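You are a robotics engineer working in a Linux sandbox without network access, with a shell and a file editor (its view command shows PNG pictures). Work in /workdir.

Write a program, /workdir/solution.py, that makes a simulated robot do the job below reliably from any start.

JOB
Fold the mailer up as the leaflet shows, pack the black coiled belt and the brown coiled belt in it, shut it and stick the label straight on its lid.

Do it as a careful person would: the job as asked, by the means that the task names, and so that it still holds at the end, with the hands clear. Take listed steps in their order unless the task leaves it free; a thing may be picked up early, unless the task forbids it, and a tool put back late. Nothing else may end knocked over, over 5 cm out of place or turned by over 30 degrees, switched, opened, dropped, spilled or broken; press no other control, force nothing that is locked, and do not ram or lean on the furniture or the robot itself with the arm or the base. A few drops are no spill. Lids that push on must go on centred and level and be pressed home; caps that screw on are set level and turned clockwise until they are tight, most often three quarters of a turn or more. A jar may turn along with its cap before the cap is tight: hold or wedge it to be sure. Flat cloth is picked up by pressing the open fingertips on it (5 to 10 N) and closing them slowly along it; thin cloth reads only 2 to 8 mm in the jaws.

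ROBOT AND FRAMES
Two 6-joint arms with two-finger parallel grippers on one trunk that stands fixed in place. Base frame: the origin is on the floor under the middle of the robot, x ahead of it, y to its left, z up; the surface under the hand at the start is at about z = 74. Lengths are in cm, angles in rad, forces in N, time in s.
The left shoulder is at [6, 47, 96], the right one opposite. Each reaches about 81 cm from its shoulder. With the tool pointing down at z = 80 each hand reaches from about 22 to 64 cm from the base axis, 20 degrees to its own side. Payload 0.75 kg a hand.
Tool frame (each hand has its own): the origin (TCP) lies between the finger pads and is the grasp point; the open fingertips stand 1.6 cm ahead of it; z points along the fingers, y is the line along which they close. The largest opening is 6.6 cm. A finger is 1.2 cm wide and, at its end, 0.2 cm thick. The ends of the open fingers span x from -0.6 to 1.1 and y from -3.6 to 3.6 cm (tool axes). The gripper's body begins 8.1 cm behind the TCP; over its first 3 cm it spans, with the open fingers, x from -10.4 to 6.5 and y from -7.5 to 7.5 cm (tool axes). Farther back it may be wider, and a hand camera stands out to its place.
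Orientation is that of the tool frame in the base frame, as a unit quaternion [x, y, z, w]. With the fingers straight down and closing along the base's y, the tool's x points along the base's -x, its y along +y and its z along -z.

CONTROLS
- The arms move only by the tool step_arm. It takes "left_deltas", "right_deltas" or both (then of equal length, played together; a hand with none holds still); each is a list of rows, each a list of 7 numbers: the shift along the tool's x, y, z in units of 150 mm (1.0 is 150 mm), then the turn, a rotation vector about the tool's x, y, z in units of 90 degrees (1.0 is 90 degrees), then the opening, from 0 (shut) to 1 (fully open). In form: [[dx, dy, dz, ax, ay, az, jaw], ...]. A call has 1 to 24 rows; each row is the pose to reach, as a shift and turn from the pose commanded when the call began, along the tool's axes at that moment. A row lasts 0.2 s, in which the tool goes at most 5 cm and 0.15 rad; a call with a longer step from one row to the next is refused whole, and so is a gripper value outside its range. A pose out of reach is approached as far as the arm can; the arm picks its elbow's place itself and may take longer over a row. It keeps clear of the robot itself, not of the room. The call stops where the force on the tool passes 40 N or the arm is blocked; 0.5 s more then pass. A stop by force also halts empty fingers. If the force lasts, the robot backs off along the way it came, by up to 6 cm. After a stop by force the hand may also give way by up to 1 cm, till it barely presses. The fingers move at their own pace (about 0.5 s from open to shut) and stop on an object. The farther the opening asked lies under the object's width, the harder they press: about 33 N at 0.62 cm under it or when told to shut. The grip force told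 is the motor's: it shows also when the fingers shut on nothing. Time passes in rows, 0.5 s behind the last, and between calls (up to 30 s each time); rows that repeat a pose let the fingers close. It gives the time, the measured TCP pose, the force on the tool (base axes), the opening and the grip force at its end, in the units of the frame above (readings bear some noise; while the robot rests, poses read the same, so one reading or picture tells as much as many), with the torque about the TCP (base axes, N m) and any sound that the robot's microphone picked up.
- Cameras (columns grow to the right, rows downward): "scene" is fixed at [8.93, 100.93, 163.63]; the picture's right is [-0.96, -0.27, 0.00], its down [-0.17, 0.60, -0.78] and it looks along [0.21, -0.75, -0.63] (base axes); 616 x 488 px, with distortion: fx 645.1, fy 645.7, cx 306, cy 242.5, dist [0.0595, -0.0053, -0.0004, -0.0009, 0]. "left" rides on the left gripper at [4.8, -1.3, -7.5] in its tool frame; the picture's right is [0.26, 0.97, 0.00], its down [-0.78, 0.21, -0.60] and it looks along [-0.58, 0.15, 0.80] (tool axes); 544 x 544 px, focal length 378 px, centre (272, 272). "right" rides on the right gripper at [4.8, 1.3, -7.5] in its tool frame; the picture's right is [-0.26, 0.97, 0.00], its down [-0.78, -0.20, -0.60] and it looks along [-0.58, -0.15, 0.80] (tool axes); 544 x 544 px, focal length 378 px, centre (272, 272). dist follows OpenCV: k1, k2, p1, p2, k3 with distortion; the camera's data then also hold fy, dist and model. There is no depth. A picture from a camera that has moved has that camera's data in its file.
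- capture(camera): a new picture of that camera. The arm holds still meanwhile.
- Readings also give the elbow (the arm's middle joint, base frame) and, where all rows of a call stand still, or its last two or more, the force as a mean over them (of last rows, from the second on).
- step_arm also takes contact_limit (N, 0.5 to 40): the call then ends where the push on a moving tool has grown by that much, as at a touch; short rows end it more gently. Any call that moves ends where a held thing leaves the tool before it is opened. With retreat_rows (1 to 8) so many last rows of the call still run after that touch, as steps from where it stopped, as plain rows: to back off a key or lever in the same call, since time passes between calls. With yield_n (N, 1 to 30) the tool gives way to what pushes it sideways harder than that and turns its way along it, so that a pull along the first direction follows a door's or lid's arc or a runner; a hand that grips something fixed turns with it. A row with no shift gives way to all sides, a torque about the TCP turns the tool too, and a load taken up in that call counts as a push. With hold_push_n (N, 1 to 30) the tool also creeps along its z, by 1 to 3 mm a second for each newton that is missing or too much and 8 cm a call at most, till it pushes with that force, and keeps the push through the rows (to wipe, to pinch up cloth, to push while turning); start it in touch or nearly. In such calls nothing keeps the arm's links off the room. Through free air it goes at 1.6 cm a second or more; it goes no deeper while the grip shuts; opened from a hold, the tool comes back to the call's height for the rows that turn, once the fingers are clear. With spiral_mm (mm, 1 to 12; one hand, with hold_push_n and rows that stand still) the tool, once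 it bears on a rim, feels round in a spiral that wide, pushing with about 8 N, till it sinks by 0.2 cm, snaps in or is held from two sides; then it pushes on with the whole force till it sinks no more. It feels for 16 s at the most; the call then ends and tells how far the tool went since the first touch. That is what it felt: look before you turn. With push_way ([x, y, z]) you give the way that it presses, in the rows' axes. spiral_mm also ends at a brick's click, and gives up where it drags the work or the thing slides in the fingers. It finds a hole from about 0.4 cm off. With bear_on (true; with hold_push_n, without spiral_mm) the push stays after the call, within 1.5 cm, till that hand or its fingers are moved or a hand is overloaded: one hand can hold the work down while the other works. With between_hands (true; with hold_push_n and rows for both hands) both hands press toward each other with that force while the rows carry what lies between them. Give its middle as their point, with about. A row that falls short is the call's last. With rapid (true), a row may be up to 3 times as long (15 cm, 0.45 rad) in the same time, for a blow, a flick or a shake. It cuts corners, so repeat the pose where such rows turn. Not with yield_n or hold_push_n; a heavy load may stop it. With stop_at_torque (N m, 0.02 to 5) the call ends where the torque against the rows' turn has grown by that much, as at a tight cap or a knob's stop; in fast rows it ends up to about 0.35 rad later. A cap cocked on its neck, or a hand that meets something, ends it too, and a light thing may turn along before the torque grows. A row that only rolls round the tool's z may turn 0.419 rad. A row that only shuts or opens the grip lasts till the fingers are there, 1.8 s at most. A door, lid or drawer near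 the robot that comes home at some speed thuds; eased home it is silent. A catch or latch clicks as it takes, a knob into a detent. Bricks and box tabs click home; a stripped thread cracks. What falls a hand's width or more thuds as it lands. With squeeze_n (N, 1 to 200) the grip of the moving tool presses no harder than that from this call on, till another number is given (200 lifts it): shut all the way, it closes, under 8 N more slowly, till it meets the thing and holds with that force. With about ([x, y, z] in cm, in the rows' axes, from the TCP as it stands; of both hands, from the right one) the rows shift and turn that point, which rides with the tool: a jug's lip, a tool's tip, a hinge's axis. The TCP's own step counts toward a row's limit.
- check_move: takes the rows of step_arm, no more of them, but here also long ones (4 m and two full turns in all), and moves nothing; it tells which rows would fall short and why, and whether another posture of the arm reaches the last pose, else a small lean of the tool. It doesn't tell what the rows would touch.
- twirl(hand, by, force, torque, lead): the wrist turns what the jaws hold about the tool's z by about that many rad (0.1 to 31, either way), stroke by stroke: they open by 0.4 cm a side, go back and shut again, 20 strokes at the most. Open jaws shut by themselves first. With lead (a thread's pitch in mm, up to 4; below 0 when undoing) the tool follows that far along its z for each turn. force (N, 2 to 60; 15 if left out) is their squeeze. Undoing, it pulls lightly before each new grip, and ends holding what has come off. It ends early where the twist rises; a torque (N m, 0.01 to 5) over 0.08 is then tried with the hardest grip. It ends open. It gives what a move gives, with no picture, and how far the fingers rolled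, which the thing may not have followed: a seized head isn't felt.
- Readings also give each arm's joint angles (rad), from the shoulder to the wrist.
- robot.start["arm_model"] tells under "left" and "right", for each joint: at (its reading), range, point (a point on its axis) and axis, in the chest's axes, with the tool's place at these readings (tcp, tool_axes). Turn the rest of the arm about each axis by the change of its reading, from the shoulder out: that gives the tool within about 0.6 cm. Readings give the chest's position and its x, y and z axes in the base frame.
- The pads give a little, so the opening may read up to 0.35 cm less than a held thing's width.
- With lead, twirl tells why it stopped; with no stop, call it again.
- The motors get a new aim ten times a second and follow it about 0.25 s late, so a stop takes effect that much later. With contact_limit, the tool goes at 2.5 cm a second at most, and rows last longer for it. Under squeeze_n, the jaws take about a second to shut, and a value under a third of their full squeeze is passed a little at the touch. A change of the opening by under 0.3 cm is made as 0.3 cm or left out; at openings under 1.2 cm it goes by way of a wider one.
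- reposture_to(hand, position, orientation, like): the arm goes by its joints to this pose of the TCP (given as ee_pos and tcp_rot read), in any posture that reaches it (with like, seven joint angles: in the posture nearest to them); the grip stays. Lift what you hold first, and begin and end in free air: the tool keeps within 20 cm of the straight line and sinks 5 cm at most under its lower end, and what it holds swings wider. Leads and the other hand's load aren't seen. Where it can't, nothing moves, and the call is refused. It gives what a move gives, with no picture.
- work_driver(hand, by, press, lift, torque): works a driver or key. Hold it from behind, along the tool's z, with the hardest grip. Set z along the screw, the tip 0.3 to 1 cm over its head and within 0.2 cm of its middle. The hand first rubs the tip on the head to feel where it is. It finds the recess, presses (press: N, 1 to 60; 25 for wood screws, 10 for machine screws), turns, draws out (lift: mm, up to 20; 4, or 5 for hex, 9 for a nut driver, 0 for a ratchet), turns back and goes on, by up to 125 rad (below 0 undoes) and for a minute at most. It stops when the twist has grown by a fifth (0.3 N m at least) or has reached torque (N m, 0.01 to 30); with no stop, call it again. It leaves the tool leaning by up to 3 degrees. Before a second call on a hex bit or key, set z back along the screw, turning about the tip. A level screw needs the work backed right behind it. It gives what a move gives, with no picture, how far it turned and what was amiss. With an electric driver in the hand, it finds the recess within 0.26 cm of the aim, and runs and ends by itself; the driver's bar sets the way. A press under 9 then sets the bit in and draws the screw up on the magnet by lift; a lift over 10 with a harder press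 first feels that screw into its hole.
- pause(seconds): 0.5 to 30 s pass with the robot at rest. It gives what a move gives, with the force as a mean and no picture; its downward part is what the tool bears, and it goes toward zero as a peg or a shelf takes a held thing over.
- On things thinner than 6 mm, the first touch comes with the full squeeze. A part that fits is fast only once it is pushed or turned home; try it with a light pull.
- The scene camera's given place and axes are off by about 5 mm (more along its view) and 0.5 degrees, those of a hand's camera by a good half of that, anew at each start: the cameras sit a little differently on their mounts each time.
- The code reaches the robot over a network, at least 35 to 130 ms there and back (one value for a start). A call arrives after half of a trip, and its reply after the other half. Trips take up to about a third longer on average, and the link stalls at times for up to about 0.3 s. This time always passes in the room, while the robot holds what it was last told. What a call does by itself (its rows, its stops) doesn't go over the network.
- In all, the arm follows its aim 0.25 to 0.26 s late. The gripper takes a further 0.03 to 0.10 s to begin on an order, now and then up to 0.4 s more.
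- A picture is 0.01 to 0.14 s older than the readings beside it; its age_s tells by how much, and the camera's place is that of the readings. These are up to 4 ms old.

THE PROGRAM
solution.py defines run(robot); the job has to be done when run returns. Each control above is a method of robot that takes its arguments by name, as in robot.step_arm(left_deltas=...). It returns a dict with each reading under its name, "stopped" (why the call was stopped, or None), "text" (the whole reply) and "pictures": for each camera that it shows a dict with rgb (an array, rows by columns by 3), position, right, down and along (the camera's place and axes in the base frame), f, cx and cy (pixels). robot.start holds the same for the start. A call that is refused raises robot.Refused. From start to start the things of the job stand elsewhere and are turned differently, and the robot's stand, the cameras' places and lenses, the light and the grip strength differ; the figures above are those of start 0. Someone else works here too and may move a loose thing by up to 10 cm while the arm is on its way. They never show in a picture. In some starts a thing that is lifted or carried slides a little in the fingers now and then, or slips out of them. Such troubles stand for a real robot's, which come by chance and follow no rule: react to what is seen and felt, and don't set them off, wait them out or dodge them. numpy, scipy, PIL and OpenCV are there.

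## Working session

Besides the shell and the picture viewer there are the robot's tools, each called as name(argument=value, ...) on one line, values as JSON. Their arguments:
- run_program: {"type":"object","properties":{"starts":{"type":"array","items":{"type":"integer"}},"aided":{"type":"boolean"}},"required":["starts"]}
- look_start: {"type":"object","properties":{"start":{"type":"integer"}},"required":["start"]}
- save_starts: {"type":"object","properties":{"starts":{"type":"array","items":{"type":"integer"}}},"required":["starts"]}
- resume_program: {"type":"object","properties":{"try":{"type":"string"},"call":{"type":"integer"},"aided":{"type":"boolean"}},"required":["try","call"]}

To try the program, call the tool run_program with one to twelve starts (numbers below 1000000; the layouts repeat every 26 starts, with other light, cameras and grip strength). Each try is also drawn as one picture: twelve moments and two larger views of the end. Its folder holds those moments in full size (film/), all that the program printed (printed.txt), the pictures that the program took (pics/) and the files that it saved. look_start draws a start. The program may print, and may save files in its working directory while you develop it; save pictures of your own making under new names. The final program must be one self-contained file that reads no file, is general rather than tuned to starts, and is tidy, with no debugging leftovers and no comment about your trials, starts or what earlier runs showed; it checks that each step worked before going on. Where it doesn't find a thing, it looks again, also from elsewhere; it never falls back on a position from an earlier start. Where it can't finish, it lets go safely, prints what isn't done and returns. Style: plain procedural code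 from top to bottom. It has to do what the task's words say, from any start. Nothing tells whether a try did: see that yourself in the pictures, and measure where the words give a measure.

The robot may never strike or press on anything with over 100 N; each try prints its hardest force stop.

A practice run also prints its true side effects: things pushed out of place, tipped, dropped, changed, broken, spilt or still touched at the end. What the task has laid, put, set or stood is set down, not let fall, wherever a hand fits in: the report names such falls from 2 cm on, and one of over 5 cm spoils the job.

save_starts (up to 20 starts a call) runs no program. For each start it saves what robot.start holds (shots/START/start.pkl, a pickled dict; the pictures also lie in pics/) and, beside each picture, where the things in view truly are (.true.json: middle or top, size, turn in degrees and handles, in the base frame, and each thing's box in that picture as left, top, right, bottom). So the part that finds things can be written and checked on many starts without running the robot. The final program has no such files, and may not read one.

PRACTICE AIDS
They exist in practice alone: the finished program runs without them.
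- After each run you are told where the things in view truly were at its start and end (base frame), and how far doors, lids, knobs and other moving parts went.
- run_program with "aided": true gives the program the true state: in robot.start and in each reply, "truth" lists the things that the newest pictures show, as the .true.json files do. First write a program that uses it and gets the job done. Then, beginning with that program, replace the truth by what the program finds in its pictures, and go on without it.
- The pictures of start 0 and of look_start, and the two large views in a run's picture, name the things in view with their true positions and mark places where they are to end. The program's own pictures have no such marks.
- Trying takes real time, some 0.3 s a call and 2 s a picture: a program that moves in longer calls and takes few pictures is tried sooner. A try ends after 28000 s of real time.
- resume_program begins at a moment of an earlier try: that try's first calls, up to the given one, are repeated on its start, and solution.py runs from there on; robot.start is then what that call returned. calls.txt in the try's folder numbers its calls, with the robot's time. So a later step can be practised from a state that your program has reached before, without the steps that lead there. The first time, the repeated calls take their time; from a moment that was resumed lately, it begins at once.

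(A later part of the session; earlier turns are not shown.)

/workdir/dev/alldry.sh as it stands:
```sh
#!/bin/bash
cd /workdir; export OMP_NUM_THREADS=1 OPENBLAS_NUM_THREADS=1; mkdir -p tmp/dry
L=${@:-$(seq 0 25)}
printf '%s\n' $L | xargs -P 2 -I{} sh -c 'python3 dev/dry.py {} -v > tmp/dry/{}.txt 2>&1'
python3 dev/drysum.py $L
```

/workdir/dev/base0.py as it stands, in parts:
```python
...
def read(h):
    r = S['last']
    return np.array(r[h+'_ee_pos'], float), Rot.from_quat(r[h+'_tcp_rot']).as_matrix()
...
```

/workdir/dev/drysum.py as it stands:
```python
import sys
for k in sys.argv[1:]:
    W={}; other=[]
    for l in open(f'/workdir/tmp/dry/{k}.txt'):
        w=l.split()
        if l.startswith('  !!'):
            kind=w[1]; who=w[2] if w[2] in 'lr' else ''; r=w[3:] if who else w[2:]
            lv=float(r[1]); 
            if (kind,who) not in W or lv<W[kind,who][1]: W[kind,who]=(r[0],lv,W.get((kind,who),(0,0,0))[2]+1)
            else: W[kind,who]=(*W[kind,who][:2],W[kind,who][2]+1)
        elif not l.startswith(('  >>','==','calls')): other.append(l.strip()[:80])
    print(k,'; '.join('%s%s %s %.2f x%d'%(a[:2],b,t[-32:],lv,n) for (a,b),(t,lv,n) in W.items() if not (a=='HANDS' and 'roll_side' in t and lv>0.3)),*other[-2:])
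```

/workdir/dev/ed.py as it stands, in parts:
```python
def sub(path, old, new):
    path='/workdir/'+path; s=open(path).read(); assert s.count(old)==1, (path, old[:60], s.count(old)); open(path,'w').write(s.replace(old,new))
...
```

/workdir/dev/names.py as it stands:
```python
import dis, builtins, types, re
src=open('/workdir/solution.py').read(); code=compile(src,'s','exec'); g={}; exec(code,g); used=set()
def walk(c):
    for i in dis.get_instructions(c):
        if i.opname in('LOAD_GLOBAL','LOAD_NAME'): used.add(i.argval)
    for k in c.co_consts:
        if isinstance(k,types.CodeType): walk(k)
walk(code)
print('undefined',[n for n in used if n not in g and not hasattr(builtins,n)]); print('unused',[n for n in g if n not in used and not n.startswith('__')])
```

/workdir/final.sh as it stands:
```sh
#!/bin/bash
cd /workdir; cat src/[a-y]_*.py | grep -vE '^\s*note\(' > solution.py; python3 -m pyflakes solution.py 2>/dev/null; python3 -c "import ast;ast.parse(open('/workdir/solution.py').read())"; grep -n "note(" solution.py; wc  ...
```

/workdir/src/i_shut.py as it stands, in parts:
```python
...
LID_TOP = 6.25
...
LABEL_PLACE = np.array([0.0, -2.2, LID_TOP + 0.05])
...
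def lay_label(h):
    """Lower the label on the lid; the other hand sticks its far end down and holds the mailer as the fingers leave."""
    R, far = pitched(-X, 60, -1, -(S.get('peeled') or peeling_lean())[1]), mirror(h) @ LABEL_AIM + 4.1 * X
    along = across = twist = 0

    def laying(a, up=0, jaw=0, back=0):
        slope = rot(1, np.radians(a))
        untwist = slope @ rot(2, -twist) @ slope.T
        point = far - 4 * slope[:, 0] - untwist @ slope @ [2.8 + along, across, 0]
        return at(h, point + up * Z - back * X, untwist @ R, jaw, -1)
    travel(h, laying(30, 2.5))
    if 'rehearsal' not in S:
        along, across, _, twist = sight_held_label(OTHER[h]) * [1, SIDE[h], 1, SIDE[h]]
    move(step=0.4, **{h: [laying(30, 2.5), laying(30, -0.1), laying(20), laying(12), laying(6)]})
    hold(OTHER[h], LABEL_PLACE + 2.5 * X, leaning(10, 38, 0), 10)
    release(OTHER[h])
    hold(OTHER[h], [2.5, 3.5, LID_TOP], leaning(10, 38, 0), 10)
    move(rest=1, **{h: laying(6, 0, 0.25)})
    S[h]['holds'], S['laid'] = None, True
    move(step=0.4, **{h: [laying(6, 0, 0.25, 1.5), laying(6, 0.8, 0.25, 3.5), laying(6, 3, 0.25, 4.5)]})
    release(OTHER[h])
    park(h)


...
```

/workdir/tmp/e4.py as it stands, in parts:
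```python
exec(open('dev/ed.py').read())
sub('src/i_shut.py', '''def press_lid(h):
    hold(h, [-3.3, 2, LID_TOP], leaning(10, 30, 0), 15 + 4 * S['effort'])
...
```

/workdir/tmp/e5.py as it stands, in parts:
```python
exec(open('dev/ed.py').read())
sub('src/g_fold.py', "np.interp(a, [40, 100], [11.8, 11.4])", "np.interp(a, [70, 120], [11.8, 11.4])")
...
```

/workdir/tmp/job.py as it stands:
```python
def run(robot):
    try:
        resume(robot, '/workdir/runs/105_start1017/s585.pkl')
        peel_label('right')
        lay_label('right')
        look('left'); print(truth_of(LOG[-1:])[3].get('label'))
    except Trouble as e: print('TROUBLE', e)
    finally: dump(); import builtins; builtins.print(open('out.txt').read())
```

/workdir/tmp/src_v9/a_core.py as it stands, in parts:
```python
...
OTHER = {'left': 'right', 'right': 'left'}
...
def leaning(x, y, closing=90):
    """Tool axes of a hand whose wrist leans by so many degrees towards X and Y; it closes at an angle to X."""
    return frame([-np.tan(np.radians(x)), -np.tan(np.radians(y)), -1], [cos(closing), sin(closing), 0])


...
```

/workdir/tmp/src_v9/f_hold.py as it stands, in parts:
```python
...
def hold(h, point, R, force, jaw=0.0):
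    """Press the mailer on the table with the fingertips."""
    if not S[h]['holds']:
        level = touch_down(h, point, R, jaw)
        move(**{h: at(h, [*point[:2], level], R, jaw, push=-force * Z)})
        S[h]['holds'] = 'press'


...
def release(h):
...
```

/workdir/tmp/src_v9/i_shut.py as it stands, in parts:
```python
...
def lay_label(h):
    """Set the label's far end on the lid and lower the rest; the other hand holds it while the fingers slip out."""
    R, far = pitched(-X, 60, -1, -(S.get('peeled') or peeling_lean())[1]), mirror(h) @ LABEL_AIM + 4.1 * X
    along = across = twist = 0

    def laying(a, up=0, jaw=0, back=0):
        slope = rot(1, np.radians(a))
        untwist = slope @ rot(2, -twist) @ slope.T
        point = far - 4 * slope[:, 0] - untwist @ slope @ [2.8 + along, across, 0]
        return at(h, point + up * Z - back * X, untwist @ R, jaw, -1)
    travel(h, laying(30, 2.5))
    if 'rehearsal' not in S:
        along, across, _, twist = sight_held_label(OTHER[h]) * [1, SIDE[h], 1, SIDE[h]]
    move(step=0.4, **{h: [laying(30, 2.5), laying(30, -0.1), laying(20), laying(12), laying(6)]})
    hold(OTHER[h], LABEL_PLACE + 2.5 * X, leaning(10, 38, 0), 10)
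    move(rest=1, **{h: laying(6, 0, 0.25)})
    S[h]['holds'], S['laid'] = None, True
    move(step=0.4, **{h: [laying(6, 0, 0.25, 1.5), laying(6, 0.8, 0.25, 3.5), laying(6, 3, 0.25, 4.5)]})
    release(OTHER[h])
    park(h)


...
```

resume_program(try="105_start1017", call=585, aided=true)

```text
start 1017: the program ran to its end; ended at 1672 s after 30 calls; force stops 0; side effects: none; picture: runs/110_start1017/film.png
truly, at the start (base frame, cm): mailer middle [34.5, -0.2, 74.1], turned -122.0 degrees; coiled belt middle [57.8, 29.9, 74.9], turned -177.0 degrees; mailer inside top [34.8, -0.4, 74.3], turned -122.0 degrees; coiled belt middle [34.8, 22.9, 74.9], turned 113.0 degrees; label middle [34.4, -30.5, 81.5], turned -71.0 degrees; mailer right back ear middle [35.6, -13.5, 74.1], turned to 0.0 degrees (shut 90.0, open 0.0); mailer right outer wall middle [28.3, -10.2, 74.1], turned to -0.0 degrees (shut 90.0, open 0.0); mailer right wall top middle [26.5, -13.0, 74.1], turned to -0.0 degrees (shut 90.0, open 0.0); mailer back wall middle [41.4, -4.5, 74.1], turned to -0.0 degrees (shut 90.0, open 0.0); mailer right inner wall middle [24.8, -15.7, 74.1], turned to -0.0 degrees (shut 90.0, open 0.0); mailer right lid wing middle [42.9, -17.0, 74.1], turned to 0.0 degrees (shut 90.0, open 0.0); mailer right front ear middle [22.1, -5.1, 74.1], turned to -0.0 degrees (shut 90.0, open 0.0); label feeder middle [38.5, -29.1, 77.7], turned -71.0 degrees; mailer lid middle [48.1, -8.6, 74.1], turned to -0.0 degrees (shut 90.0, open 0.0); mailer front wall middle [27.6, 4.1, 74.1], turned to 0.0 degrees (shut 90.0, open 0.0); mailer left back ear middle [46.9, 4.8, 74.1], turned to 0.0 degrees (shut 90.0, open 0.0)
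truly, at the end (base frame, cm): label middle [43.1, 6.4, 80.0], turned -75.0 degrees; mailer left wall top middle [40.5, 17.0, 80.0], turned to 93.4 degrees (shut 90.0, open 0.0); mailer lid middle [42.6, 8.8, 79.8], turned to 91.5 degrees (shut 90.0, open 0.0); mailer left lid wing middle [40.9, 16.0, 77.7], turned to 98.0 degrees (shut 90.0, open 0.0); mailer back wall middle [47.5, 9.9, 77.1], turned to 91.2 degrees (shut 90.0, open 0.0); mailer left outer wall middle [40.5, 17.4, 77.1], turned to 89.5 degrees (shut 90.0, open 0.0); mailer tuck flap middle [37.8, 7.6, 77.0], turned to 88.1 degrees (shut 90.0, open 0.0); mailer front wall middle [37.5, 7.5, 77.1], turned to 89.3 degrees (shut 90.0, open 0.0); mailer right wall top middle [44.5, 0.5, 80.0], turned to 94.8 degrees (shut 90.0, open 0.0); mailer right inner wall middle [44.4, 0.8, 77.1], turned to 84.5 degrees (shut 90.0, open 0.0); mailer right outer wall middle [44.6, 0.1, 77.1], turned to 89.6 degrees (shut 90.0, open 0.0); coiled belt middle [43.4, 35.8, 74.9], turned -130.0 degrees; label feeder middle [38.5, -29.1, 77.7], turned -71.0 degrees; mailer leaflet middle [75.4, 1.4, 87.3], turned -85.0 degrees
truly, parts that move: mailer right back ear turns from 90 (shut) to 0 (open) degrees: 0 at the start, 0 to 0 on the way, 0 at the end; mailer right outer wall turns from 90 (shut) to 0 (open) degrees: -0 at the start, -0 to 89.6 on the way, 89.6 at the end; mailer right wall top turns from 90 (shut) to 0 (open) degrees: -0 at the start, -0 to 94.9 on the way, 94.8 at the end; mailer back wall turns from 90 (shut) to 0 (open) degrees: -0 at the start, -0 to 91.2 on the way, 91.2 at the end; mailer right inner wall turns from 90 (shut) to 0 (open) degrees: -0 at the start, -0 to 84.5 on the way,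 84.5 at the end; mailer right lid wing turns from 90 (shut) to 0 (open) degrees: 0 at the start, 0 to 98.5 on the way, 98.5 at the end; mailer right front ear turns from 90 (shut) to 0 (open) degrees: -0 at the start, -0 to -0 on the way, -0 at the end; mailer lid turns from 90 (shut) to 0 (open) degrees: -0 at the start, -0 to 91.5 on the way, 91.5 at the end
    sight_label/fit_label label [0.15 0.   0.   1.15] 0.89
    peel_label lean (36, -5)
    peel_label/fit_label label [0.18 0.   0.05 0.  ] 0.97
lay_label/sight_held_label t=1632 #597 | tuck=64  ERR:tuck=64/88 ERR:lw=88/98
    label [ 0.58 -1.15 10.9 ] 0 35 [82.7, 87.1]
    sight_held_label/fit_label label [-0.38  0.42  0.26 -1.43] 0.82
{'name': 'label', 'centre': [43.1, 6.4, 80.0], 'size': [6.0, 8.0, 0.0], 'yaw': -75.0, 'tilt': 3, 'foot_top_z': [79.8, 80.2]}
```

resume_program(try="105_start1017", call=585, aided=true)

```text
start 1017: the program ran to its end; ended at 1672 s after 30 calls; force stops 0; side effects: pk label is still touched; picture: runs/111_start1017/film.png
truly, at the start (base frame, cm): mailer middle [34.5, -0.2, 74.1], turned -122.0 degrees; coiled belt middle [57.8, 29.9, 74.9], turned -177.0 degrees; mailer inside top [34.8, -0.4, 74.3], turned -122.0 degrees; coiled belt middle [34.8, 22.9, 74.9], turned 113.0 degrees; label middle [34.4, -30.5, 81.5], turned -71.0 degrees; mailer right back ear middle [35.6, -13.5, 74.1], turned to 0.0 degrees (shut 90.0, open 0.0); mailer right outer wall middle [28.3, -10.2, 74.1], turned to -0.0 degrees (shut 90.0, open 0.0); mailer right wall top middle [26.5, -13.0, 74.1], turned to -0.0 degrees (shut 90.0, open 0.0); mailer back wall middle [41.4, -4.5, 74.1], turned to -0.0 degrees (shut 90.0, open 0.0); mailer right inner wall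 middle [24.8, -15.7, 74.1], turned to -0.0 degrees (shut 90.0, open 0.0); mailer right lid wing middle [42.9, -17.0, 74.1], turned to 0.0 degrees (shut 90.0, open 0.0); mailer right front ear middle [22.1, -5.1, 74.1], turned to -0.0 degrees (shut 90.0, open 0.0); label feeder middle [38.5, -29.1, 77.7], turned -71.0 degrees; mailer lid middle [48.1, -8.6, 74.1], turned to -0.0 degrees (shut 90.0, open 0.0); mailer front wall middle [27.6, 4.1, 74.1], turned to 0.0 degrees (shut 90.0, open 0.0); mailer left back ear middle [46.9, 4.8, 74.1], turned to 0.0 degrees (shut 90.0, open 0.0)
truly, at the end (base frame, cm): label middle [27.2, -33.3, 97.4], turned -180.0 degrees; mailer left wall top middle [40.6, 17.0, 80.0], turned to 93.4 degrees (shut 90.0, open 0.0); mailer lid middle [42.6, 8.8, 79.8], turned to 91.5 degrees (shut 90.0, open 0.0); mailer left lid wing middle [40.9, 16.0, 77.7], turned to 98.0 degrees (shut 90.0, open 0.0); mailer back wall middle [47.5, 10.0, 77.1], turned to 91.1 degrees (shut 90.0, open 0.0); mailer left outer wall middle [40.5, 17.4, 77.1], turned to 89.5 degrees (shut 90.0, open 0.0); mailer tuck flap middle [37.9, 7.6, 77.0], turned to 88.0 degrees (shut 90.0, open 0.0); mailer front wall middle [37.6, 7.5, 77.1], turned to 89.3 degrees (shut 90.0, open 0.0); mailer right wall top middle [44.6, 0.5, 80.0], turned to 94.7 degrees (shut 90.0, open 0.0); mailer right inner wall middle [44.5, 0.9, 77.1], turned to 84.5 degrees (shut 90.0, open 0.0); mailer right outer wall middle [44.7, 0.2, 77.1], turned to 89.6 degrees (shut 90.0, open 0.0); coiled belt middle [43.4, 35.8, 74.9], turned -130.0 degrees; label feeder middle [38.5, -29.1, 77.7], turned -71.0 degrees; mailer leaflet middle [75.4, 1.4, 87.3], turned -85.0 degrees
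truly, parts that move: mailer right back ear turns from 90 (shut) to 0 (open) degrees: 0 at the start, 0 to 0 on the way, 0 at the end; mailer right outer wall turns from 90 (shut) to 0 (open) degrees: -0 at the start, -0 to 89.6 on the way, 89.6 at the end; mailer right wall top turns from 90 (shut) to 0 (open) degrees: -0 at the start, -0 to 94.9 on the way, 94.7 at the end; mailer back wall turns from 90 (shut) to 0 (open) degrees: -0 at the start, -0 to 91.2 on the way, 91.1 at the end; mailer right inner wall turns from 90 (shut) to 0 (open) degrees: -0 at the start, -0 to 84.5 on the way, 84.5 at the end; mailer right lid wing turns from 90 (shut) to 0 (open) degrees: 0 at the start, 0 to 98.5 on the way, 98.5 at the end; mailer right front ear turns from 90 (shut) to 0 (open) degrees: -0 at the start, -0 to -0 on the way, -0 at the end; mailer lid turns from 90 (shut) to 0 (open) degrees: -0 at the start, -0 to 91.5 on the way, 91.5 at the end
    sight_label/fit_label label [0.15 0.   0.   1.29] 0.89
    peel_label lean (36, -5)
    peel_label/fit_label label [ 0.3   0.14 -0.09  0.  ] 0.96
lay_label/sight_held_label t=1632 #597 | tuck=63  ERR:tuck=63/88 ERR:lw=88/98
    label [ 0.07 -1.24 11.2 ] 1 35 [83.0, 87.5]
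    sight_held_label/fit_label label [-1.    0.35  0.24 -1.07] 0.79
{'name': 'label', 'centre': [27.2, -33.3, 97.4], 'size': [6.0, 8.0, 0.0], 'yaw': 178.0, 'tilt': 80, 'foot_top_z': [93.4, 101.5]}
```

```bash
cd /workdir && python3 - <<'EOF'
exec(open('dev/ed.py').read())
sub('src/i_shut.py', '''    """Lower the label on the lid; the other hand sticks its far end down and holds the mailer as the fingers leave."""''',
 '''    """Set the label's far end on the lid and lower the rest; the other hand holds it while the fingers slip out.

    The holding fingers stay parted, so that they cannot catch the label between them.
    """''')
sub('src/i_shut.py', '''    hold(OTHER[h], LABEL_PLACE + 2.5 * X, leaning(10, 38, 0), 10)
    release(OTHER[h])
    hold(OTHER[h], [2.5, 3.5, LID_TOP], leaning(10, 38, 0), 10)
''', '''    hold(OTHER[h], LABEL_PLACE + [1.8, 0, 0.15], leaning(10, 38, 0), 10, 0.25)
''')
EOF
./build.sh tmp/job.py
```

```text
(no output)
```

resume_program(try="105_start1017", call=585, aided=true)

```text
start 1017: the program ran to its end; ended at 1664 s after 25 calls; force stops 0; side effects: none; picture: runs/112_start1017/film.png
truly, at the start (base frame, cm): mailer middle [34.5, -0.2, 74.1], turned -122.0 degrees; coiled belt middle [57.8, 29.9, 74.9], turned -177.0 degrees; mailer inside top [34.8, -0.4, 74.3], turned -122.0 degrees; coiled belt middle [34.8, 22.9, 74.9], turned 113.0 degrees; label middle [34.4, -30.5, 81.5], turned -71.0 degrees; mailer right back ear middle [35.6, -13.5, 74.1], turned to 0.0 degrees (shut 90.0, open 0.0); mailer right outer wall middle [28.3, -10.2, 74.1], turned to -0.0 degrees (shut 90.0, open 0.0); mailer right wall top middle [26.5, -13.0, 74.1], turned to -0.0 degrees (shut 90.0, open 0.0); mailer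 back wall middle [41.4, -4.5, 74.1], turned to -0.0 degrees (shut 90.0, open 0.0); mailer right inner wall middle [24.8, -15.7, 74.1], turned to -0.0 degrees (shut 90.0, open 0.0); mailer right lid wing middle [42.9, -17.0, 74.1], turned to 0.0 degrees (shut 90.0, open 0.0); mailer right front ear middle [22.1, -5.1, 74.1], turned to -0.0 degrees (shut 90.0, open 0.0); label feeder middle [38.5, -29.1, 77.7], turned -71.0 degrees; mailer lid middle [48.1, -8.6, 74.1], turned to -0.0 degrees (shut 90.0, open 0.0); mailer front wall middle [27.6, 4.1, 74.1], turned to 0.0 degrees (shut 90.0, open 0.0); mailer left back ear middle [46.9, 4.8, 74.1], turned to 0.0 degrees (shut 90.0, open 0.0)
truly, at the end (base frame, cm): label middle [43.1, 6.4, 80.0], turned -75.0 degrees; mailer lid middle [42.6, 8.7, 79.8], turned to 91.5 degrees (shut 90.0, open 0.0); mailer back wall middle [47.5, 10.0, 77.1], turned to 91.2 degrees (shut 90.0, open 0.0); mailer right wall top middle [44.6, 0.5, 80.0], turned to 94.8 degrees (shut 90.0, open 0.0); mailer tuck flap middle [37.8, 7.6, 77.0], turned to 88.1 degrees (shut 90.0, open 0.0); mailer right inner wall middle [44.5, 0.8, 77.1], turned to 84.5 degrees (shut 90.0, open 0.0); mailer front wall middle [37.5, 7.5, 77.1], turned to 89.3 degrees (shut 90.0, open 0.0); mailer left wall top middle [40.5, 17.0, 80.0], turned to 93.4 degrees (shut 90.0, open 0.0); mailer right outer wall middle [44.7, 0.1, 77.1], turned to 89.6 degrees (shut 90.0, open 0.0); mailer left lid wing middle [40.9, 16.0, 77.7], turned to 98.0 degrees (shut 90.0, open 0.0); mailer left outer wall middle [40.4, 17.3, 77.1], turned to 89.5 degrees (shut 90.0, open 0.0); label feeder middle [38.5, -29.1, 77.7], turned -71.0 degrees; coiled belt middle [43.4,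 35.8, 74.9], turned -130.0 degrees; mailer leaflet middle [75.4, 1.4, 87.3], turned -85.0 degrees
truly, parts that move: mailer right back ear turns from 90 (shut) to 0 (open) degrees: 0 at the start, 0 to 0 on the way, 0 at the end; mailer right outer wall turns from 90 (shut) to 0 (open) degrees: -0 at the start, -0 to 89.6 on the way, 89.6 at the end; mailer right wall top turns from 90 (shut) to 0 (open) degrees: -0 at the start, -0 to 94.9 on the way, 94.8 at the end; mailer back wall turns from 90 (shut) to 0 (open) degrees: -0 at the start, -0 to 91.2 on the way, 91.2 at the end; mailer right inner wall turns from 90 (shut) to 0 (open) degrees: -0 at the start, -0 to 84.5 on the way, 84.5 at the end; mailer right lid wing turns from 90 (shut) to 0 (open) degrees: 0 at the start, 0 to 98.5 on the way, 98.5 at the end; mailer right front ear turns from 90 (shut) to 0 (open) degrees: -0 at the start, -0 to -0 on the way, -0 at the end; mailer lid turns from 90 (shut) to 0 (open) degrees: -0 at the start, -0 to 91.5 on the way, 91.5 at the end
    sight_label/fit_label label [0.15 0.   0.   1.29] 0.89
    peel_label lean (36, -5)
    peel_label/fit_label label [ 0.17 -0.01  0.06  0.  ] 0.97
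lay_label/sight_held_label t=1632 #597 | tuck=64  ERR:tuck=64/88 ERR:lw=88/98
    label [ 0.09 -1.04 11.1 ] 0 35 [82.9, 87.4]
    sight_held_label/fit_label label [-0.85  0.42  0.11 -1.43] 0.81
{'name': 'label', 'centre': [43.1, 6.4, 80.0], 'size': [6.0, 8.0, 0.0], 'yaw': -75.0, 'tilt': 3, 'foot_top_z': [79.8, 80.2]}
```

resume_program(try="105_start1017", call=585, aided=true)

```text
start 1017: the program ran to its end; ended at 1664 s after 25 calls; force stops 0; side effects: none; picture: runs/113_start1017/film.png
truly, at the start (base frame, cm): mailer middle [34.5, -0.2, 74.1], turned -122.0 degrees; coiled belt middle [57.8, 29.9, 74.9], turned -177.0 degrees; mailer inside top [34.8, -0.4, 74.3], turned -122.0 degrees; coiled belt middle [34.8, 22.9, 74.9], turned 113.0 degrees; label middle [34.4, -30.5, 81.5], turned -71.0 degrees; mailer right back ear middle [35.6, -13.5, 74.1], turned to 0.0 degrees (shut 90.0, open 0.0); mailer right outer wall middle [28.3, -10.2, 74.1], turned to -0.0 degrees (shut 90.0, open 0.0); mailer right wall top middle [26.5, -13.0, 74.1], turned to -0.0 degrees (shut 90.0, open 0.0); mailer back wall middle [41.4, -4.5, 74.1], turned to -0.0 degrees (shut 90.0, open 0.0); mailer right inner wall middle [24.8, -15.7, 74.1], turned to -0.0 degrees (shut 90.0, open 0.0); mailer right lid wing middle [42.9, -17.0, 74.1], turned to 0.0 degrees (shut 90.0, open 0.0); mailer right front ear middle [22.1, -5.1, 74.1], turned to -0.0 degrees (shut 90.0, open 0.0); label feeder middle [38.5, -29.1, 77.7], turned -71.0 degrees; mailer lid middle [48.1, -8.6, 74.1], turned to -0.0 degrees (shut 90.0, open 0.0); mailer front wall middle [27.6, 4.1, 74.1], turned to 0.0 degrees (shut 90.0, open 0.0); mailer left back ear middle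 [46.9, 4.8, 74.1], turned to 0.0 degrees (shut 90.0, open 0.0)
truly, at the end (base frame, cm): label middle [43.1, 6.4, 80.0], turned -75.0 degrees; mailer lid middle [42.5, 8.7, 79.8], turned to 91.4 degrees (shut 90.0, open 0.0); mailer back wall middle [47.5, 9.9, 77.1], turned to 91.2 degrees (shut 90.0, open 0.0); mailer right wall top middle [44.5, 0.4, 80.0], turned to 94.7 degrees (shut 90.0, open 0.0); mailer tuck flap middle [37.8, 7.6, 77.0], turned to 88.1 degrees (shut 90.0, open 0.0); mailer right inner wall middle [44.4, 0.8, 77.1], turned to 84.6 degrees (shut 90.0, open 0.0); mailer front wall middle [37.5, 7.5, 77.1], turned to 89.2 degrees (shut 90.0, open 0.0); mailer left wall top middle [40.5, 17.0, 80.0], turned to 93.4 degrees (shut 90.0, open 0.0); mailer right outer wall middle [44.6, 0.1, 77.1], turned to 89.6 degrees (shut 90.0, open 0.0); mailer left lid wing middle [40.9, 15.9, 77.7], turned to 98.0 degrees (shut 90.0, open 0.0); mailer right front ear middle [41.6, -0.3, 77.0], turned to 89.4 degrees (shut 90.0, open 0.0); mailer left outer wall middle [40.5, 17.3, 77.1], turned to 89.5 degrees (shut 90.0, open 0.0); label feeder middle [38.3, -29.3, 77.7], turned -73.0 degrees; coiled belt middle [43.4, 35.8, 74.9], turned -130.0 degrees; mailer leaflet middle [75.4, 1.4, 87.3], turned -85.0 degrees
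truly, parts that move: mailer right back ear turns from 90 (shut) to 0 (open) degrees: 0 at the start, 0 to 0 on the way, 0 at the end; mailer right outer wall turns from 90 (shut) to 0 (open) degrees: -0 at the start, -0 to 89.6 on the way, 89.6 at the end; mailer right wall top turns from 90 (shut) to 0 (open) degrees: -0 at the start, -0 to 94.9 on the way, 94.7 at the end; mailer back wall turns from 90 (shut) to 0 (open) degrees: -0 at the start, -0 to 91.2 on the way, 91.2 at the end; mailer right inner wall turns from 90 (shut) to 0 (open) degrees: -0 at the start, -0 to 84.6 on the way, 84.6 at the end; mailer right lid wing turns from 90 (shut) to 0 (open) degrees: 0 at the start, 0 to 98.5 on the way, 98.5 at the end; mailer right front ear turns from 90 (shut) to 0 (open) degrees: -0 at the start, -0 to 89.4 on the way, 89.4 at the end; mailer lid turns from 90 (shut) to 0 (open) degrees: -0 at the start, -0 to 91.5 on the way, 91.4 at the end
    sight_label/fit_label label [0.12 0.03 0.   1.15] 0.89
    peel_label lean (36, -5)
    peel_label/fit_label label [ 0.23 -0.02  0.03  0.  ] 0.98
lay_label/sight_held_label t=1632 #597 | tuck=64  ERR:tuck=64/88 ERR:lw=88/98
    label [ 0.77 -1.3  10.8 ] -2 35 [82.6, 87.1]
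    sight_held_label/fit_label label [-0.2   0.2   0.22 -3.22] 0.82
{'name': 'label', 'centre': [43.1, 6.4, 80.0], 'size': [6.0, 8.0, 0.0], 'yaw': -75.0, 'tilt': 3, 'foot_top_z': [79.8, 80.3]}
```

resume_program(try="105_start1017", call=585, aided=true)

```text
start 1017: the program ran to its end; ended at 1664 s after 25 calls; force stops 0; side effects: none; picture: runs/114_start1017/film.png
truly, at the start (base frame, cm): mailer middle [34.5, -0.2, 74.1], turned -122.0 degrees; coiled belt middle [57.8, 29.9, 74.9], turned -177.0 degrees; mailer inside top [34.8, -0.4, 74.3], turned -122.0 degrees; coiled belt middle [34.8, 22.9, 74.9], turned 113.0 degrees; label middle [34.4, -30.5, 81.5], turned -71.0 degrees; mailer right back ear middle [35.6, -13.5, 74.1], turned to 0.0 degrees (shut 90.0, open 0.0); mailer right outer wall middle [28.3, -10.2, 74.1], turned to -0.0 degrees (shut 90.0, open 0.0); mailer right wall top middle [26.5, -13.0, 74.1], turned to -0.0 degrees (shut 90.0, open 0.0); mailer back wall middle [41.4, -4.5, 74.1], turned to -0.0 degrees (shut 90.0, open 0.0); mailer right inner wall middle [24.8, -15.7, 74.1], turned to -0.0 degrees (shut 90.0, open 0.0); mailer right lid wing middle [42.9, -17.0, 74.1], turned to 0.0 degrees (shut 90.0, open 0.0); mailer right front ear middle [22.1, -5.1, 74.1], turned to -0.0 degrees (shut 90.0, open 0.0); label feeder middle [38.5, -29.1, 77.7], turned -71.0 degrees; mailer lid middle [48.1, -8.6, 74.1], turned to -0.0 degrees (shut 90.0, open 0.0); mailer front wall middle [27.6, 4.1, 74.1], turned to 0.0 degrees (shut 90.0, open 0.0); mailer left back ear middle [46.9, 4.8, 74.1], turned to 0.0 degrees (shut 90.0, open 0.0)
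truly, at the end (base frame, cm): label middle [43.2, 6.4, 80.0], turned -75.0 degrees; mailer lid middle [42.6, 8.7, 79.8], turned to 91.5 degrees (shut 90.0, open 0.0); mailer back wall middle [47.5, 9.9, 77.1], turned to 91.2 degrees (shut 90.0, open 0.0); mailer right wall top middle [44.6, 0.4, 80.0], turned to 94.6 degrees (shut 90.0, open 0.0); mailer tuck flap middle [37.8, 7.5, 77.0], turned to 88.1 degrees (shut 90.0, open 0.0); mailer front wall middle [37.5, 7.4, 77.1], turned to 89.3 degrees (shut 90.0, open 0.0); mailer right inner wall middle [44.5, 0.8, 77.1], turned to 84.7 degrees (shut 90.0, open 0.0); mailer left wall top middle [40.5, 17.0, 80.0], turned to 93.4 degrees (shut 90.0, open 0.0); mailer right outer wall middle [44.7, 0.1, 77.1], turned to 89.6 degrees (shut 90.0, open 0.0); mailer left lid wing middle [40.9, 15.9, 77.7], turned to 98.0 degrees (shut 90.0, open 0.0); mailer left outer wall middle [40.4, 17.3, 77.1], turned to 89.5 degrees (shut 90.0, open 0.0); label feeder middle [38.5, -29.2, 77.7], turned -71.0 degrees; coiled belt middle [43.4, 35.8, 74.9], turned -130.0 degrees; mailer leaflet middle [75.4, 1.4, 87.3], turned -85.0 degrees
truly, parts that move: mailer right back ear turns from 90 (shut) to 0 (open) degrees: 0 at the start, 0 to 0 on the way, 0 at the end; mailer right outer wall turns from 90 (shut) to 0 (open) degrees: -0 at the start, -0 to 89.6 on the way, 89.6 at the end; mailer right wall top turns from 90 (shut) to 0 (open) degrees: -0 at the start, -0 to 94.9 on the way, 94.6 at the end; mailer back wall turns from 90 (shut) to 0 (open) degrees: -0 at the start, -0 to 91.2 on the way, 91.2 at the end; mailer right inner wall turns from 90 (shut) to 0 (open) degrees: -0 at the start, -0 to 84.7 on the way,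 84.7 at the end; mailer right lid wing turns from 90 (shut) to 0 (open) degrees: 0 at the start, 0 to 98.5 on the way, 98.5 at the end; mailer right front ear turns from 90 (shut) to 0 (open) degrees: -0 at the start, -0 to -0 on the way, -0 at the end; mailer lid turns from 90 (shut) to 0 (open) degrees: -0 at the start, -0 to 91.5 on the way, 91.5 at the end
    sight_label/fit_label label [0.12 0.   0.   1.15] 0.89
    peel_label lean (36, -5)
    peel_label/fit_label label [ 0.21 -0.02  0.06  0.  ] 0.97
lay_label/sight_held_label t=1632 #597 | tuck=64  ERR:tuck=64/88 ERR:lw=88/98
    label [ 0.07 -1.04 11.2 ] 1 35 [82.9, 87.4]
    sight_held_label/fit_label label [-0.9   0.4   0.15 -0.72] 0.8
{'name': 'label', 'centre': [43.2, 6.4, 80.0], 'size': [6.0, 8.0, 0.0], 'yaw': -75.0, 'tilt': 3, 'foot_top_z': [79.8, 80.2]}
```

```bash
cd /workdir && ./final.sh && python3 dev/names.py; awk 'length>120' solution.py; cp solution.py tmp/final_v2.py; dev/alldry.sh 3 13 25 2>&1 | cut -c1-200
```

```text
2416 solution.py
undefined []
unused ['run']
3  ** anchor anchor/reposture_to ** anchor anchor/reposture_to
13  ** anchor anchor/reposture_to ** anchor anchor/reposture_to
25 SLl press_label/touch_down/travel 0.01 x1 ** anchor anchor/reposture_to ** anchor anchor/reposture_to
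```

run_program(starts=[1025,1026,1039,1040,1041,1042,1043,1044,1045,1046,1047,1048], aided=false)

```text
start 1025: the program ran to its end; ended at 1419 s after 539 calls; force stops 0; side effects: none; picture: runs/115_start1025/film.png
truly, at the start (base frame, cm): mailer middle [34.1, -4.6, 74.1], turned -75.0 degrees; coiled belt middle [29.9, 41.6, 74.9], turned 114.0 degrees; mailer inside top [34.5, -4.5, 74.3], turned -75.0 degrees; coiled belt middle [55.1, 24.7, 74.9], turned -73.0 degrees; label middle [52.3, -30.7, 81.5], turned -112.0 degrees; coiled belt middle [43.4, 30.8, 74.9], turned -130.0 degrees; mailer front wall middle [26.3, -6.7, 74.1], turned to 0.0 degrees (shut 90.0, open 0.0); mailer right front ear middle [29.2, -17.1, 74.1], turned to -0.0 degrees (shut 90.0, open 0.0); mailer right outer wall middle [37.2, -16.0, 74.1], turned to -0.0 degrees (shut 90.0, open 0.0); mailer left inner wall middle [29.5, 13.0, 74.1], turned to -0.0 degrees (shut 90.0, open 0.0); mailer left front ear middle [23.7, 3.7, 74.1], turned to -0.0 degrees (shut 90.0, open 0.0); mailer right wall top middle [38.0, -19.2, 74.1], turned to -0.0 degrees (shut 90.0, open 0.0); mailer left wall top middle [30.3, 9.9, 74.1], turned to -0.0 degrees (shut 90.0, open 0.0); mailer left back ear middle [39.1, 7.8, 74.1], turned to 0.0 degrees (shut 90.0, open 0.0); mailer left outer wall middle [31.1, 6.8, 74.1], turned to -0.0 degrees (shut 90.0, open 0.0); mailer back wall middle [42.0, -2.6, 74.1], turned to -0.0 degrees (shut 90.0, open 0.0)
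truly, at the end (base frame, cm): label middle [42.7, 4.1, 80.0], turned -73.0 degrees; coiled belt middle [43.4, 30.8, 74.9], turned -130.0 degrees; mailer left wall top middle [39.0, 14.5, 80.1], turned to 87.2 degrees (shut 90.0, open 0.0); mailer left outer wall middle [38.9, 14.9, 77.1], turned to 89.5 degrees (shut 90.0, open 0.0); mailer left lid wing middle [39.5, 13.5, 77.7], turned to 97.7 degrees (shut 90.0, open 0.0); label feeder middle [56.3, -32.2, 77.7], turned -112.0 degrees; mailer lid middle [41.6, 6.4, 79.8], turned to 91.5 degrees (shut 90.0, open 0.0); mailer front wall middle [36.6, 4.9, 77.1], turned to 89.3 degrees (shut 90.0, open 0.0); mailer tuck flap middle [36.9, 4.9, 77.0], turned to 88.1 degrees (shut 90.0, open 0.0); mailer back wall middle [46.4, 8.0, 77.1], turned to 91.2 degrees (shut 90.0, open 0.0); floor fan vanes middle [37.6, 77.2, 99.0], turned to 0.0 degrees (shut 0.0, open 180.0); mailer right wall top middle [44.2, -1.7, 80.0], turned to 94.5 degrees (shut 90.0, open 0.0)
truly, parts that move: mailer front wall turns from 90 (shut) to 0 (open) degrees: 0 at the start, 0 to 144.3 on the way, 89.3 at the end; mailer right front ear turns from 90 (shut) to 0 (open) degrees: -0 at the start, -22.1 to 136.5 on the way, 89.4 at the end; mailer right outer wall turns from 90 (shut) to 0 (open) degrees: -0 at the start, -14.4 to 90.4 on the way, 89.6 at the end; mailer left inner wall turns from 90 (shut) to 0 (open) degrees: -0 at the start, -0 to 110 on the way, 92.1 at the end; mailer left front ear turns from 90 (shut) to 0 (open) degrees: -0 at the start, -22.1 to 137.3 on the way, 89.4 at the end; mailer right wall top turns from 90 (shut) to 0 (open) degrees: -0 at the start, -0.5 to 99 on the way, 94.5 at the end; mailer left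 wall top turns from 90 (shut) to 0 (open) degrees: -0 at the start, -0.7 to 93.4 on the way, 87.2 at the end; mailer left back ear turns from 90 (shut) to 0 (open) degrees: 0 at the start, -67.1 to 141.4 on the way, 89.5 at the end

start 1026: the program ran to its end; ended at 1470 s after 555 calls; force stops 1, the hardest at 40 N; side effects: none; picture: runs/115_start1026/film.png
truly, at the start (base frame, cm): mailer middle [22.7, -0.1, 74.1], turned -86.0 degrees; coiled belt middle [29.0, 35.3, 74.9], turned -44.0 degrees; mailer inside top [23.1, 0.0, 74.3], turned -86.0 degrees; coiled belt middle [58.8, 30.0, 74.9], turned -67.0 degrees; label middle [45.4, -28.1, 81.5], turned -80.0 degrees; mailer right back ear middle [31.3, -10.3, 74.1], turned to 0.0 degrees (shut 90.0, open 0.0); mailer right lid wing middle [39.4, -8.9, 74.1], turned to 0.0 degrees (shut 90.0, open 0.0); mailer back wall middle [30.8, 0.4, 74.1], turned to -0.0 degrees (shut 90.0, open 0.0); coiled belt middle [38.4, 30.8, 74.9], turned -130.0 degrees; mailer right outer wall middle [23.5, -11.9, 74.1], turned to -0.0 degrees (shut 90.0, open 0.0); mailer lid middle [38.8, 0.9, 74.1], turned to -0.0 degrees (shut 90.0, open 0.0); mailer right wall top middle [23.7, -15.1, 74.1], turned to -0.0 degrees (shut 90.0, open 0.0); mailer right inner wall middle [23.9, -18.3, 74.1], turned to -0.0 degrees (shut 90.0, open 0.0); mailer tuck flap middle [46.3, 1.4, 74.1], turned to -0.0 degrees (shut 90.0, open 0.0); mailer left lid wing middle [38.2, 10.7, 74.1], turned to 0.0 degrees (shut 90.0, open 0.0); mailer left back ear middle [30.0, 11.1, 74.1], turned to 0.0 degrees (shut 90.0, open 0.0)
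truly, at the end (base frame, cm): label middle [41.2, 6.0, 80.0], turned -76.0 degrees; coiled belt middle [38.4, 30.8, 74.9], turned -130.0 degrees; mailer left wall top middle [38.5, 16.2, 80.0], turned to 93.3 degrees (shut 90.0, open 0.0); mailer left outer wall middle [38.5, 16.5, 77.1], turned to 89.5 degrees (shut 90.0, open 0.0); mailer left inner wall middle [38.6, 15.8, 77.1], turned to 86.0 degrees (shut 90.0, open 0.0); mailer left lid wing middle [38.9, 15.1, 77.7], turned to 98.5 degrees (shut 90.0, open 0.0); label feeder middle [49.6, -27.4, 77.7], turned -80.0 degrees; mailer lid middle [40.7, 7.9, 79.8], turned to 91.5 degrees (shut 90.0, open 0.0); mailer front wall middle [35.6, 6.6, 77.1], turned to 89.2 degrees (shut 90.0, open 0.0); mailer tuck flap middle [35.9, 6.7, 77.0], turned to 88.1 degrees (shut 90.0, open 0.0); mailer back wall middle [45.6, 9.2, 77.1], turned to 91.2 degrees (shut 90.0, open 0.0); floor fan vanes middle [32.6, 77.2, 99.0], turned to 0.0 degrees (shut 0.0, open 180.0); mailer right wall top middle [42.8, -0.3, 80.0], turned to 94.8 degrees (shut 90.0, open 0.0)
truly, parts that move: mailer right back ear turns from 90 (shut) to 0 (open) degrees: 0 at the start, -14.6 to 152.2 on the way, 89.4 at the end; mailer right lid wing turns from 90 (shut) to 0 (open) degrees: 0 at the start, -1.2 to 167.3 on the way, 99.4 at the end; mailer back wall turns from 90 (shut) to 0 (open) degrees: -0 at the start, -0 to 102.4 on the way, 91.2 at the end; mailer right outer wall turns from 90 (shut) to 0 (open) degrees: -0 at the start, -7.6 to 90.4 on the way, 89.6 at the end; mailer lid turns from 90 (shut) to 0 (open) degrees: -0 at the start, -9.3 to 91.5 on the way, 91.5 at the end; mailer right wall top turns from 90 (shut) to 0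 (open) degrees: -0 at the start, -0.4 to 96.5 on the way, 94.8 at the end; mailer right inner wall turns from 90 (shut) to 0 (open) degrees: -0 at the start, -0.2 to 109.9 on the way, 84.5 at the end; mailer tuck flap turns from 90 (shut) to 0 (open) degrees: -0 at the start, -0 to 116.6 on the way, 88.1 at the end

start 1039: the program ran to its end; ended at 1946 s after 702 calls; force stops 0; side effects: none; picture: runs/115_start1039/film.png
truly, at the start (base frame, cm): mailer middle [37.7, -1.6, 74.1], turned -147.0 degrees; coiled belt middle [59.2, 15.9, 74.9], turned 114.0 degrees; mailer inside top [37.9, -1.9, 74.3], turned -147.0 degrees; coiled belt middle [63.2, -20.6, 74.9], turned 4.0 degrees; label middle [34.5, -32.3, 81.5], turned -134.0 degrees; mailer front wall middle [33.3, 5.2, 74.1], turned to 0.0 degrees (shut 90.0, open 0.0); mailer left front ear middle [42.4, 10.9, 74.1], turned to -0.0 degrees (shut 90.0, open 0.0); mailer left outer wall middle [47.6, 4.8, 74.1], turned to -0.0 degrees (shut 90.0, open 0.0); mailer right front ear middle [24.4, -0.7, 74.1], turned to -0.0 degrees (shut 90.0, open 0.0); mailer left wall top middle [50.4, 6.6, 74.1], turned to -0.0 degrees (shut 90.0, open 0.0); mailer left inner wall middle [53.1, 8.3, 74.1], turned to -0.0 degrees (shut 90.0, open 0.0); mailer right outer wall middle [27.8, -8.0, 74.1], turned to -0.0 degrees (shut 90.0, open 0.0); mailer back wall middle [42.1, -8.4, 74.1], turned to -0.0 degrees (shut 90.0, open 0.0); mailer right back ear middle [33.0, -14.1, 74.1], turned to 0.0 degrees (shut 90.0, open 0.0); mailer left back ear middle [51.0, -2.5, 74.1], turned to 0.0 degrees (shut 90.0, open 0.0); mailer right lid wing middle [38.1, -20.4, 74.1], turned to 0.0 degrees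 (shut 90.0, open 0.0)
truly, at the end (base frame, cm): mailer middle [41.1, 2.5, 74.1], turned -54.0 degrees; label middle [42.1, 1.5, 80.0], turned -54.0 degrees; label feeder middle [37.6, -35.3, 77.7], turned -134.0 degrees; mailer left wall top middle [36.1, 9.4, 80.1], turned to 81.0 degrees (shut 90.0, open 0.0); mailer left outer wall middle [35.9, 9.7, 77.1], turned to 89.6 degrees (shut 90.0, open 0.0); mailer left inner wall middle [36.4, 9.1, 77.3], turned to 98.2 degrees (shut 90.0, open 0.0); mailer left lid wing middle [36.9, 8.5, 77.7], turned to 99.3 degrees (shut 90.0, open 0.0); mailer lid middle [41.2, 2.5, 79.8], turned to 91.5 degrees (shut 90.0, open 0.0); mailer back wall middle [45.3, 5.5, 77.1], turned to 91.2 degrees (shut 90.0, open 0.0); mailer right wall top middle [46.1, -4.4, 80.0], turned to 94.7 degrees (shut 90.0, open 0.0); mailer tuck flap middle [37.2, -0.4, 77.0], turned to 88.1 degrees (shut 90.0, open 0.0); mailer front wall middle [36.9, -0.5, 77.1], turned to 89.3 degrees (shut 90.0, open 0.0); mailer right outer wall middle [46.3, -4.7, 77.1], turned to 89.6 degrees (shut 90.0, open 0.0); mailer right inner wall middle [45.9, -4.1, 77.1], turned to 84.5 degrees (shut 90.0, open 0.0)
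truly, parts that move: mailer front wall turns from 90 (shut) to 0 (open) degrees: 0 at the start, 0 to 145 on the way, 89.3 at the end; mailer left front ear turns from 90 (shut) to 0 (open) degrees: -0 at the start, -23.8 to 140 on the way, 89.4 at the end; mailer left outer wall turns from 90 (shut) to 0 (open) degrees: -0 at the start, -0 to 91.8 on the way, 89.6 at the end; mailer right front ear turns from 90 (shut) to 0 (open) degrees: -0 at the start, -23.8 to 138.8 on the way, 89.4 at the end; mailer left wall top turns from 90 (shut) to 0 (open) degrees: -0 at the start, -0.5 to 83.5 on the way, 81 at the end; mailer left inner wall turns from 90 (shut) to 0 (open) degrees: -0 at the start, -0 to 110.6 on the way, 98.2 at the end; mailer right outer wall turns from 90 (shut) to 0 (open) degrees: -0 at the start, -13.6 to 90.5 on the way, 89.6 at the end; mailer back wall turns from 90 (shut) to 0 (open) degrees: -0 at the start, -0 to 139.1 on the way, 91.2 at the end
Trying to lock the left wall: right back wall did not work

start 1040: the program ran to its end; ended at 1717 s after 651 calls; force stops 0; side effects: none; picture: runs/115_start1040/film.png
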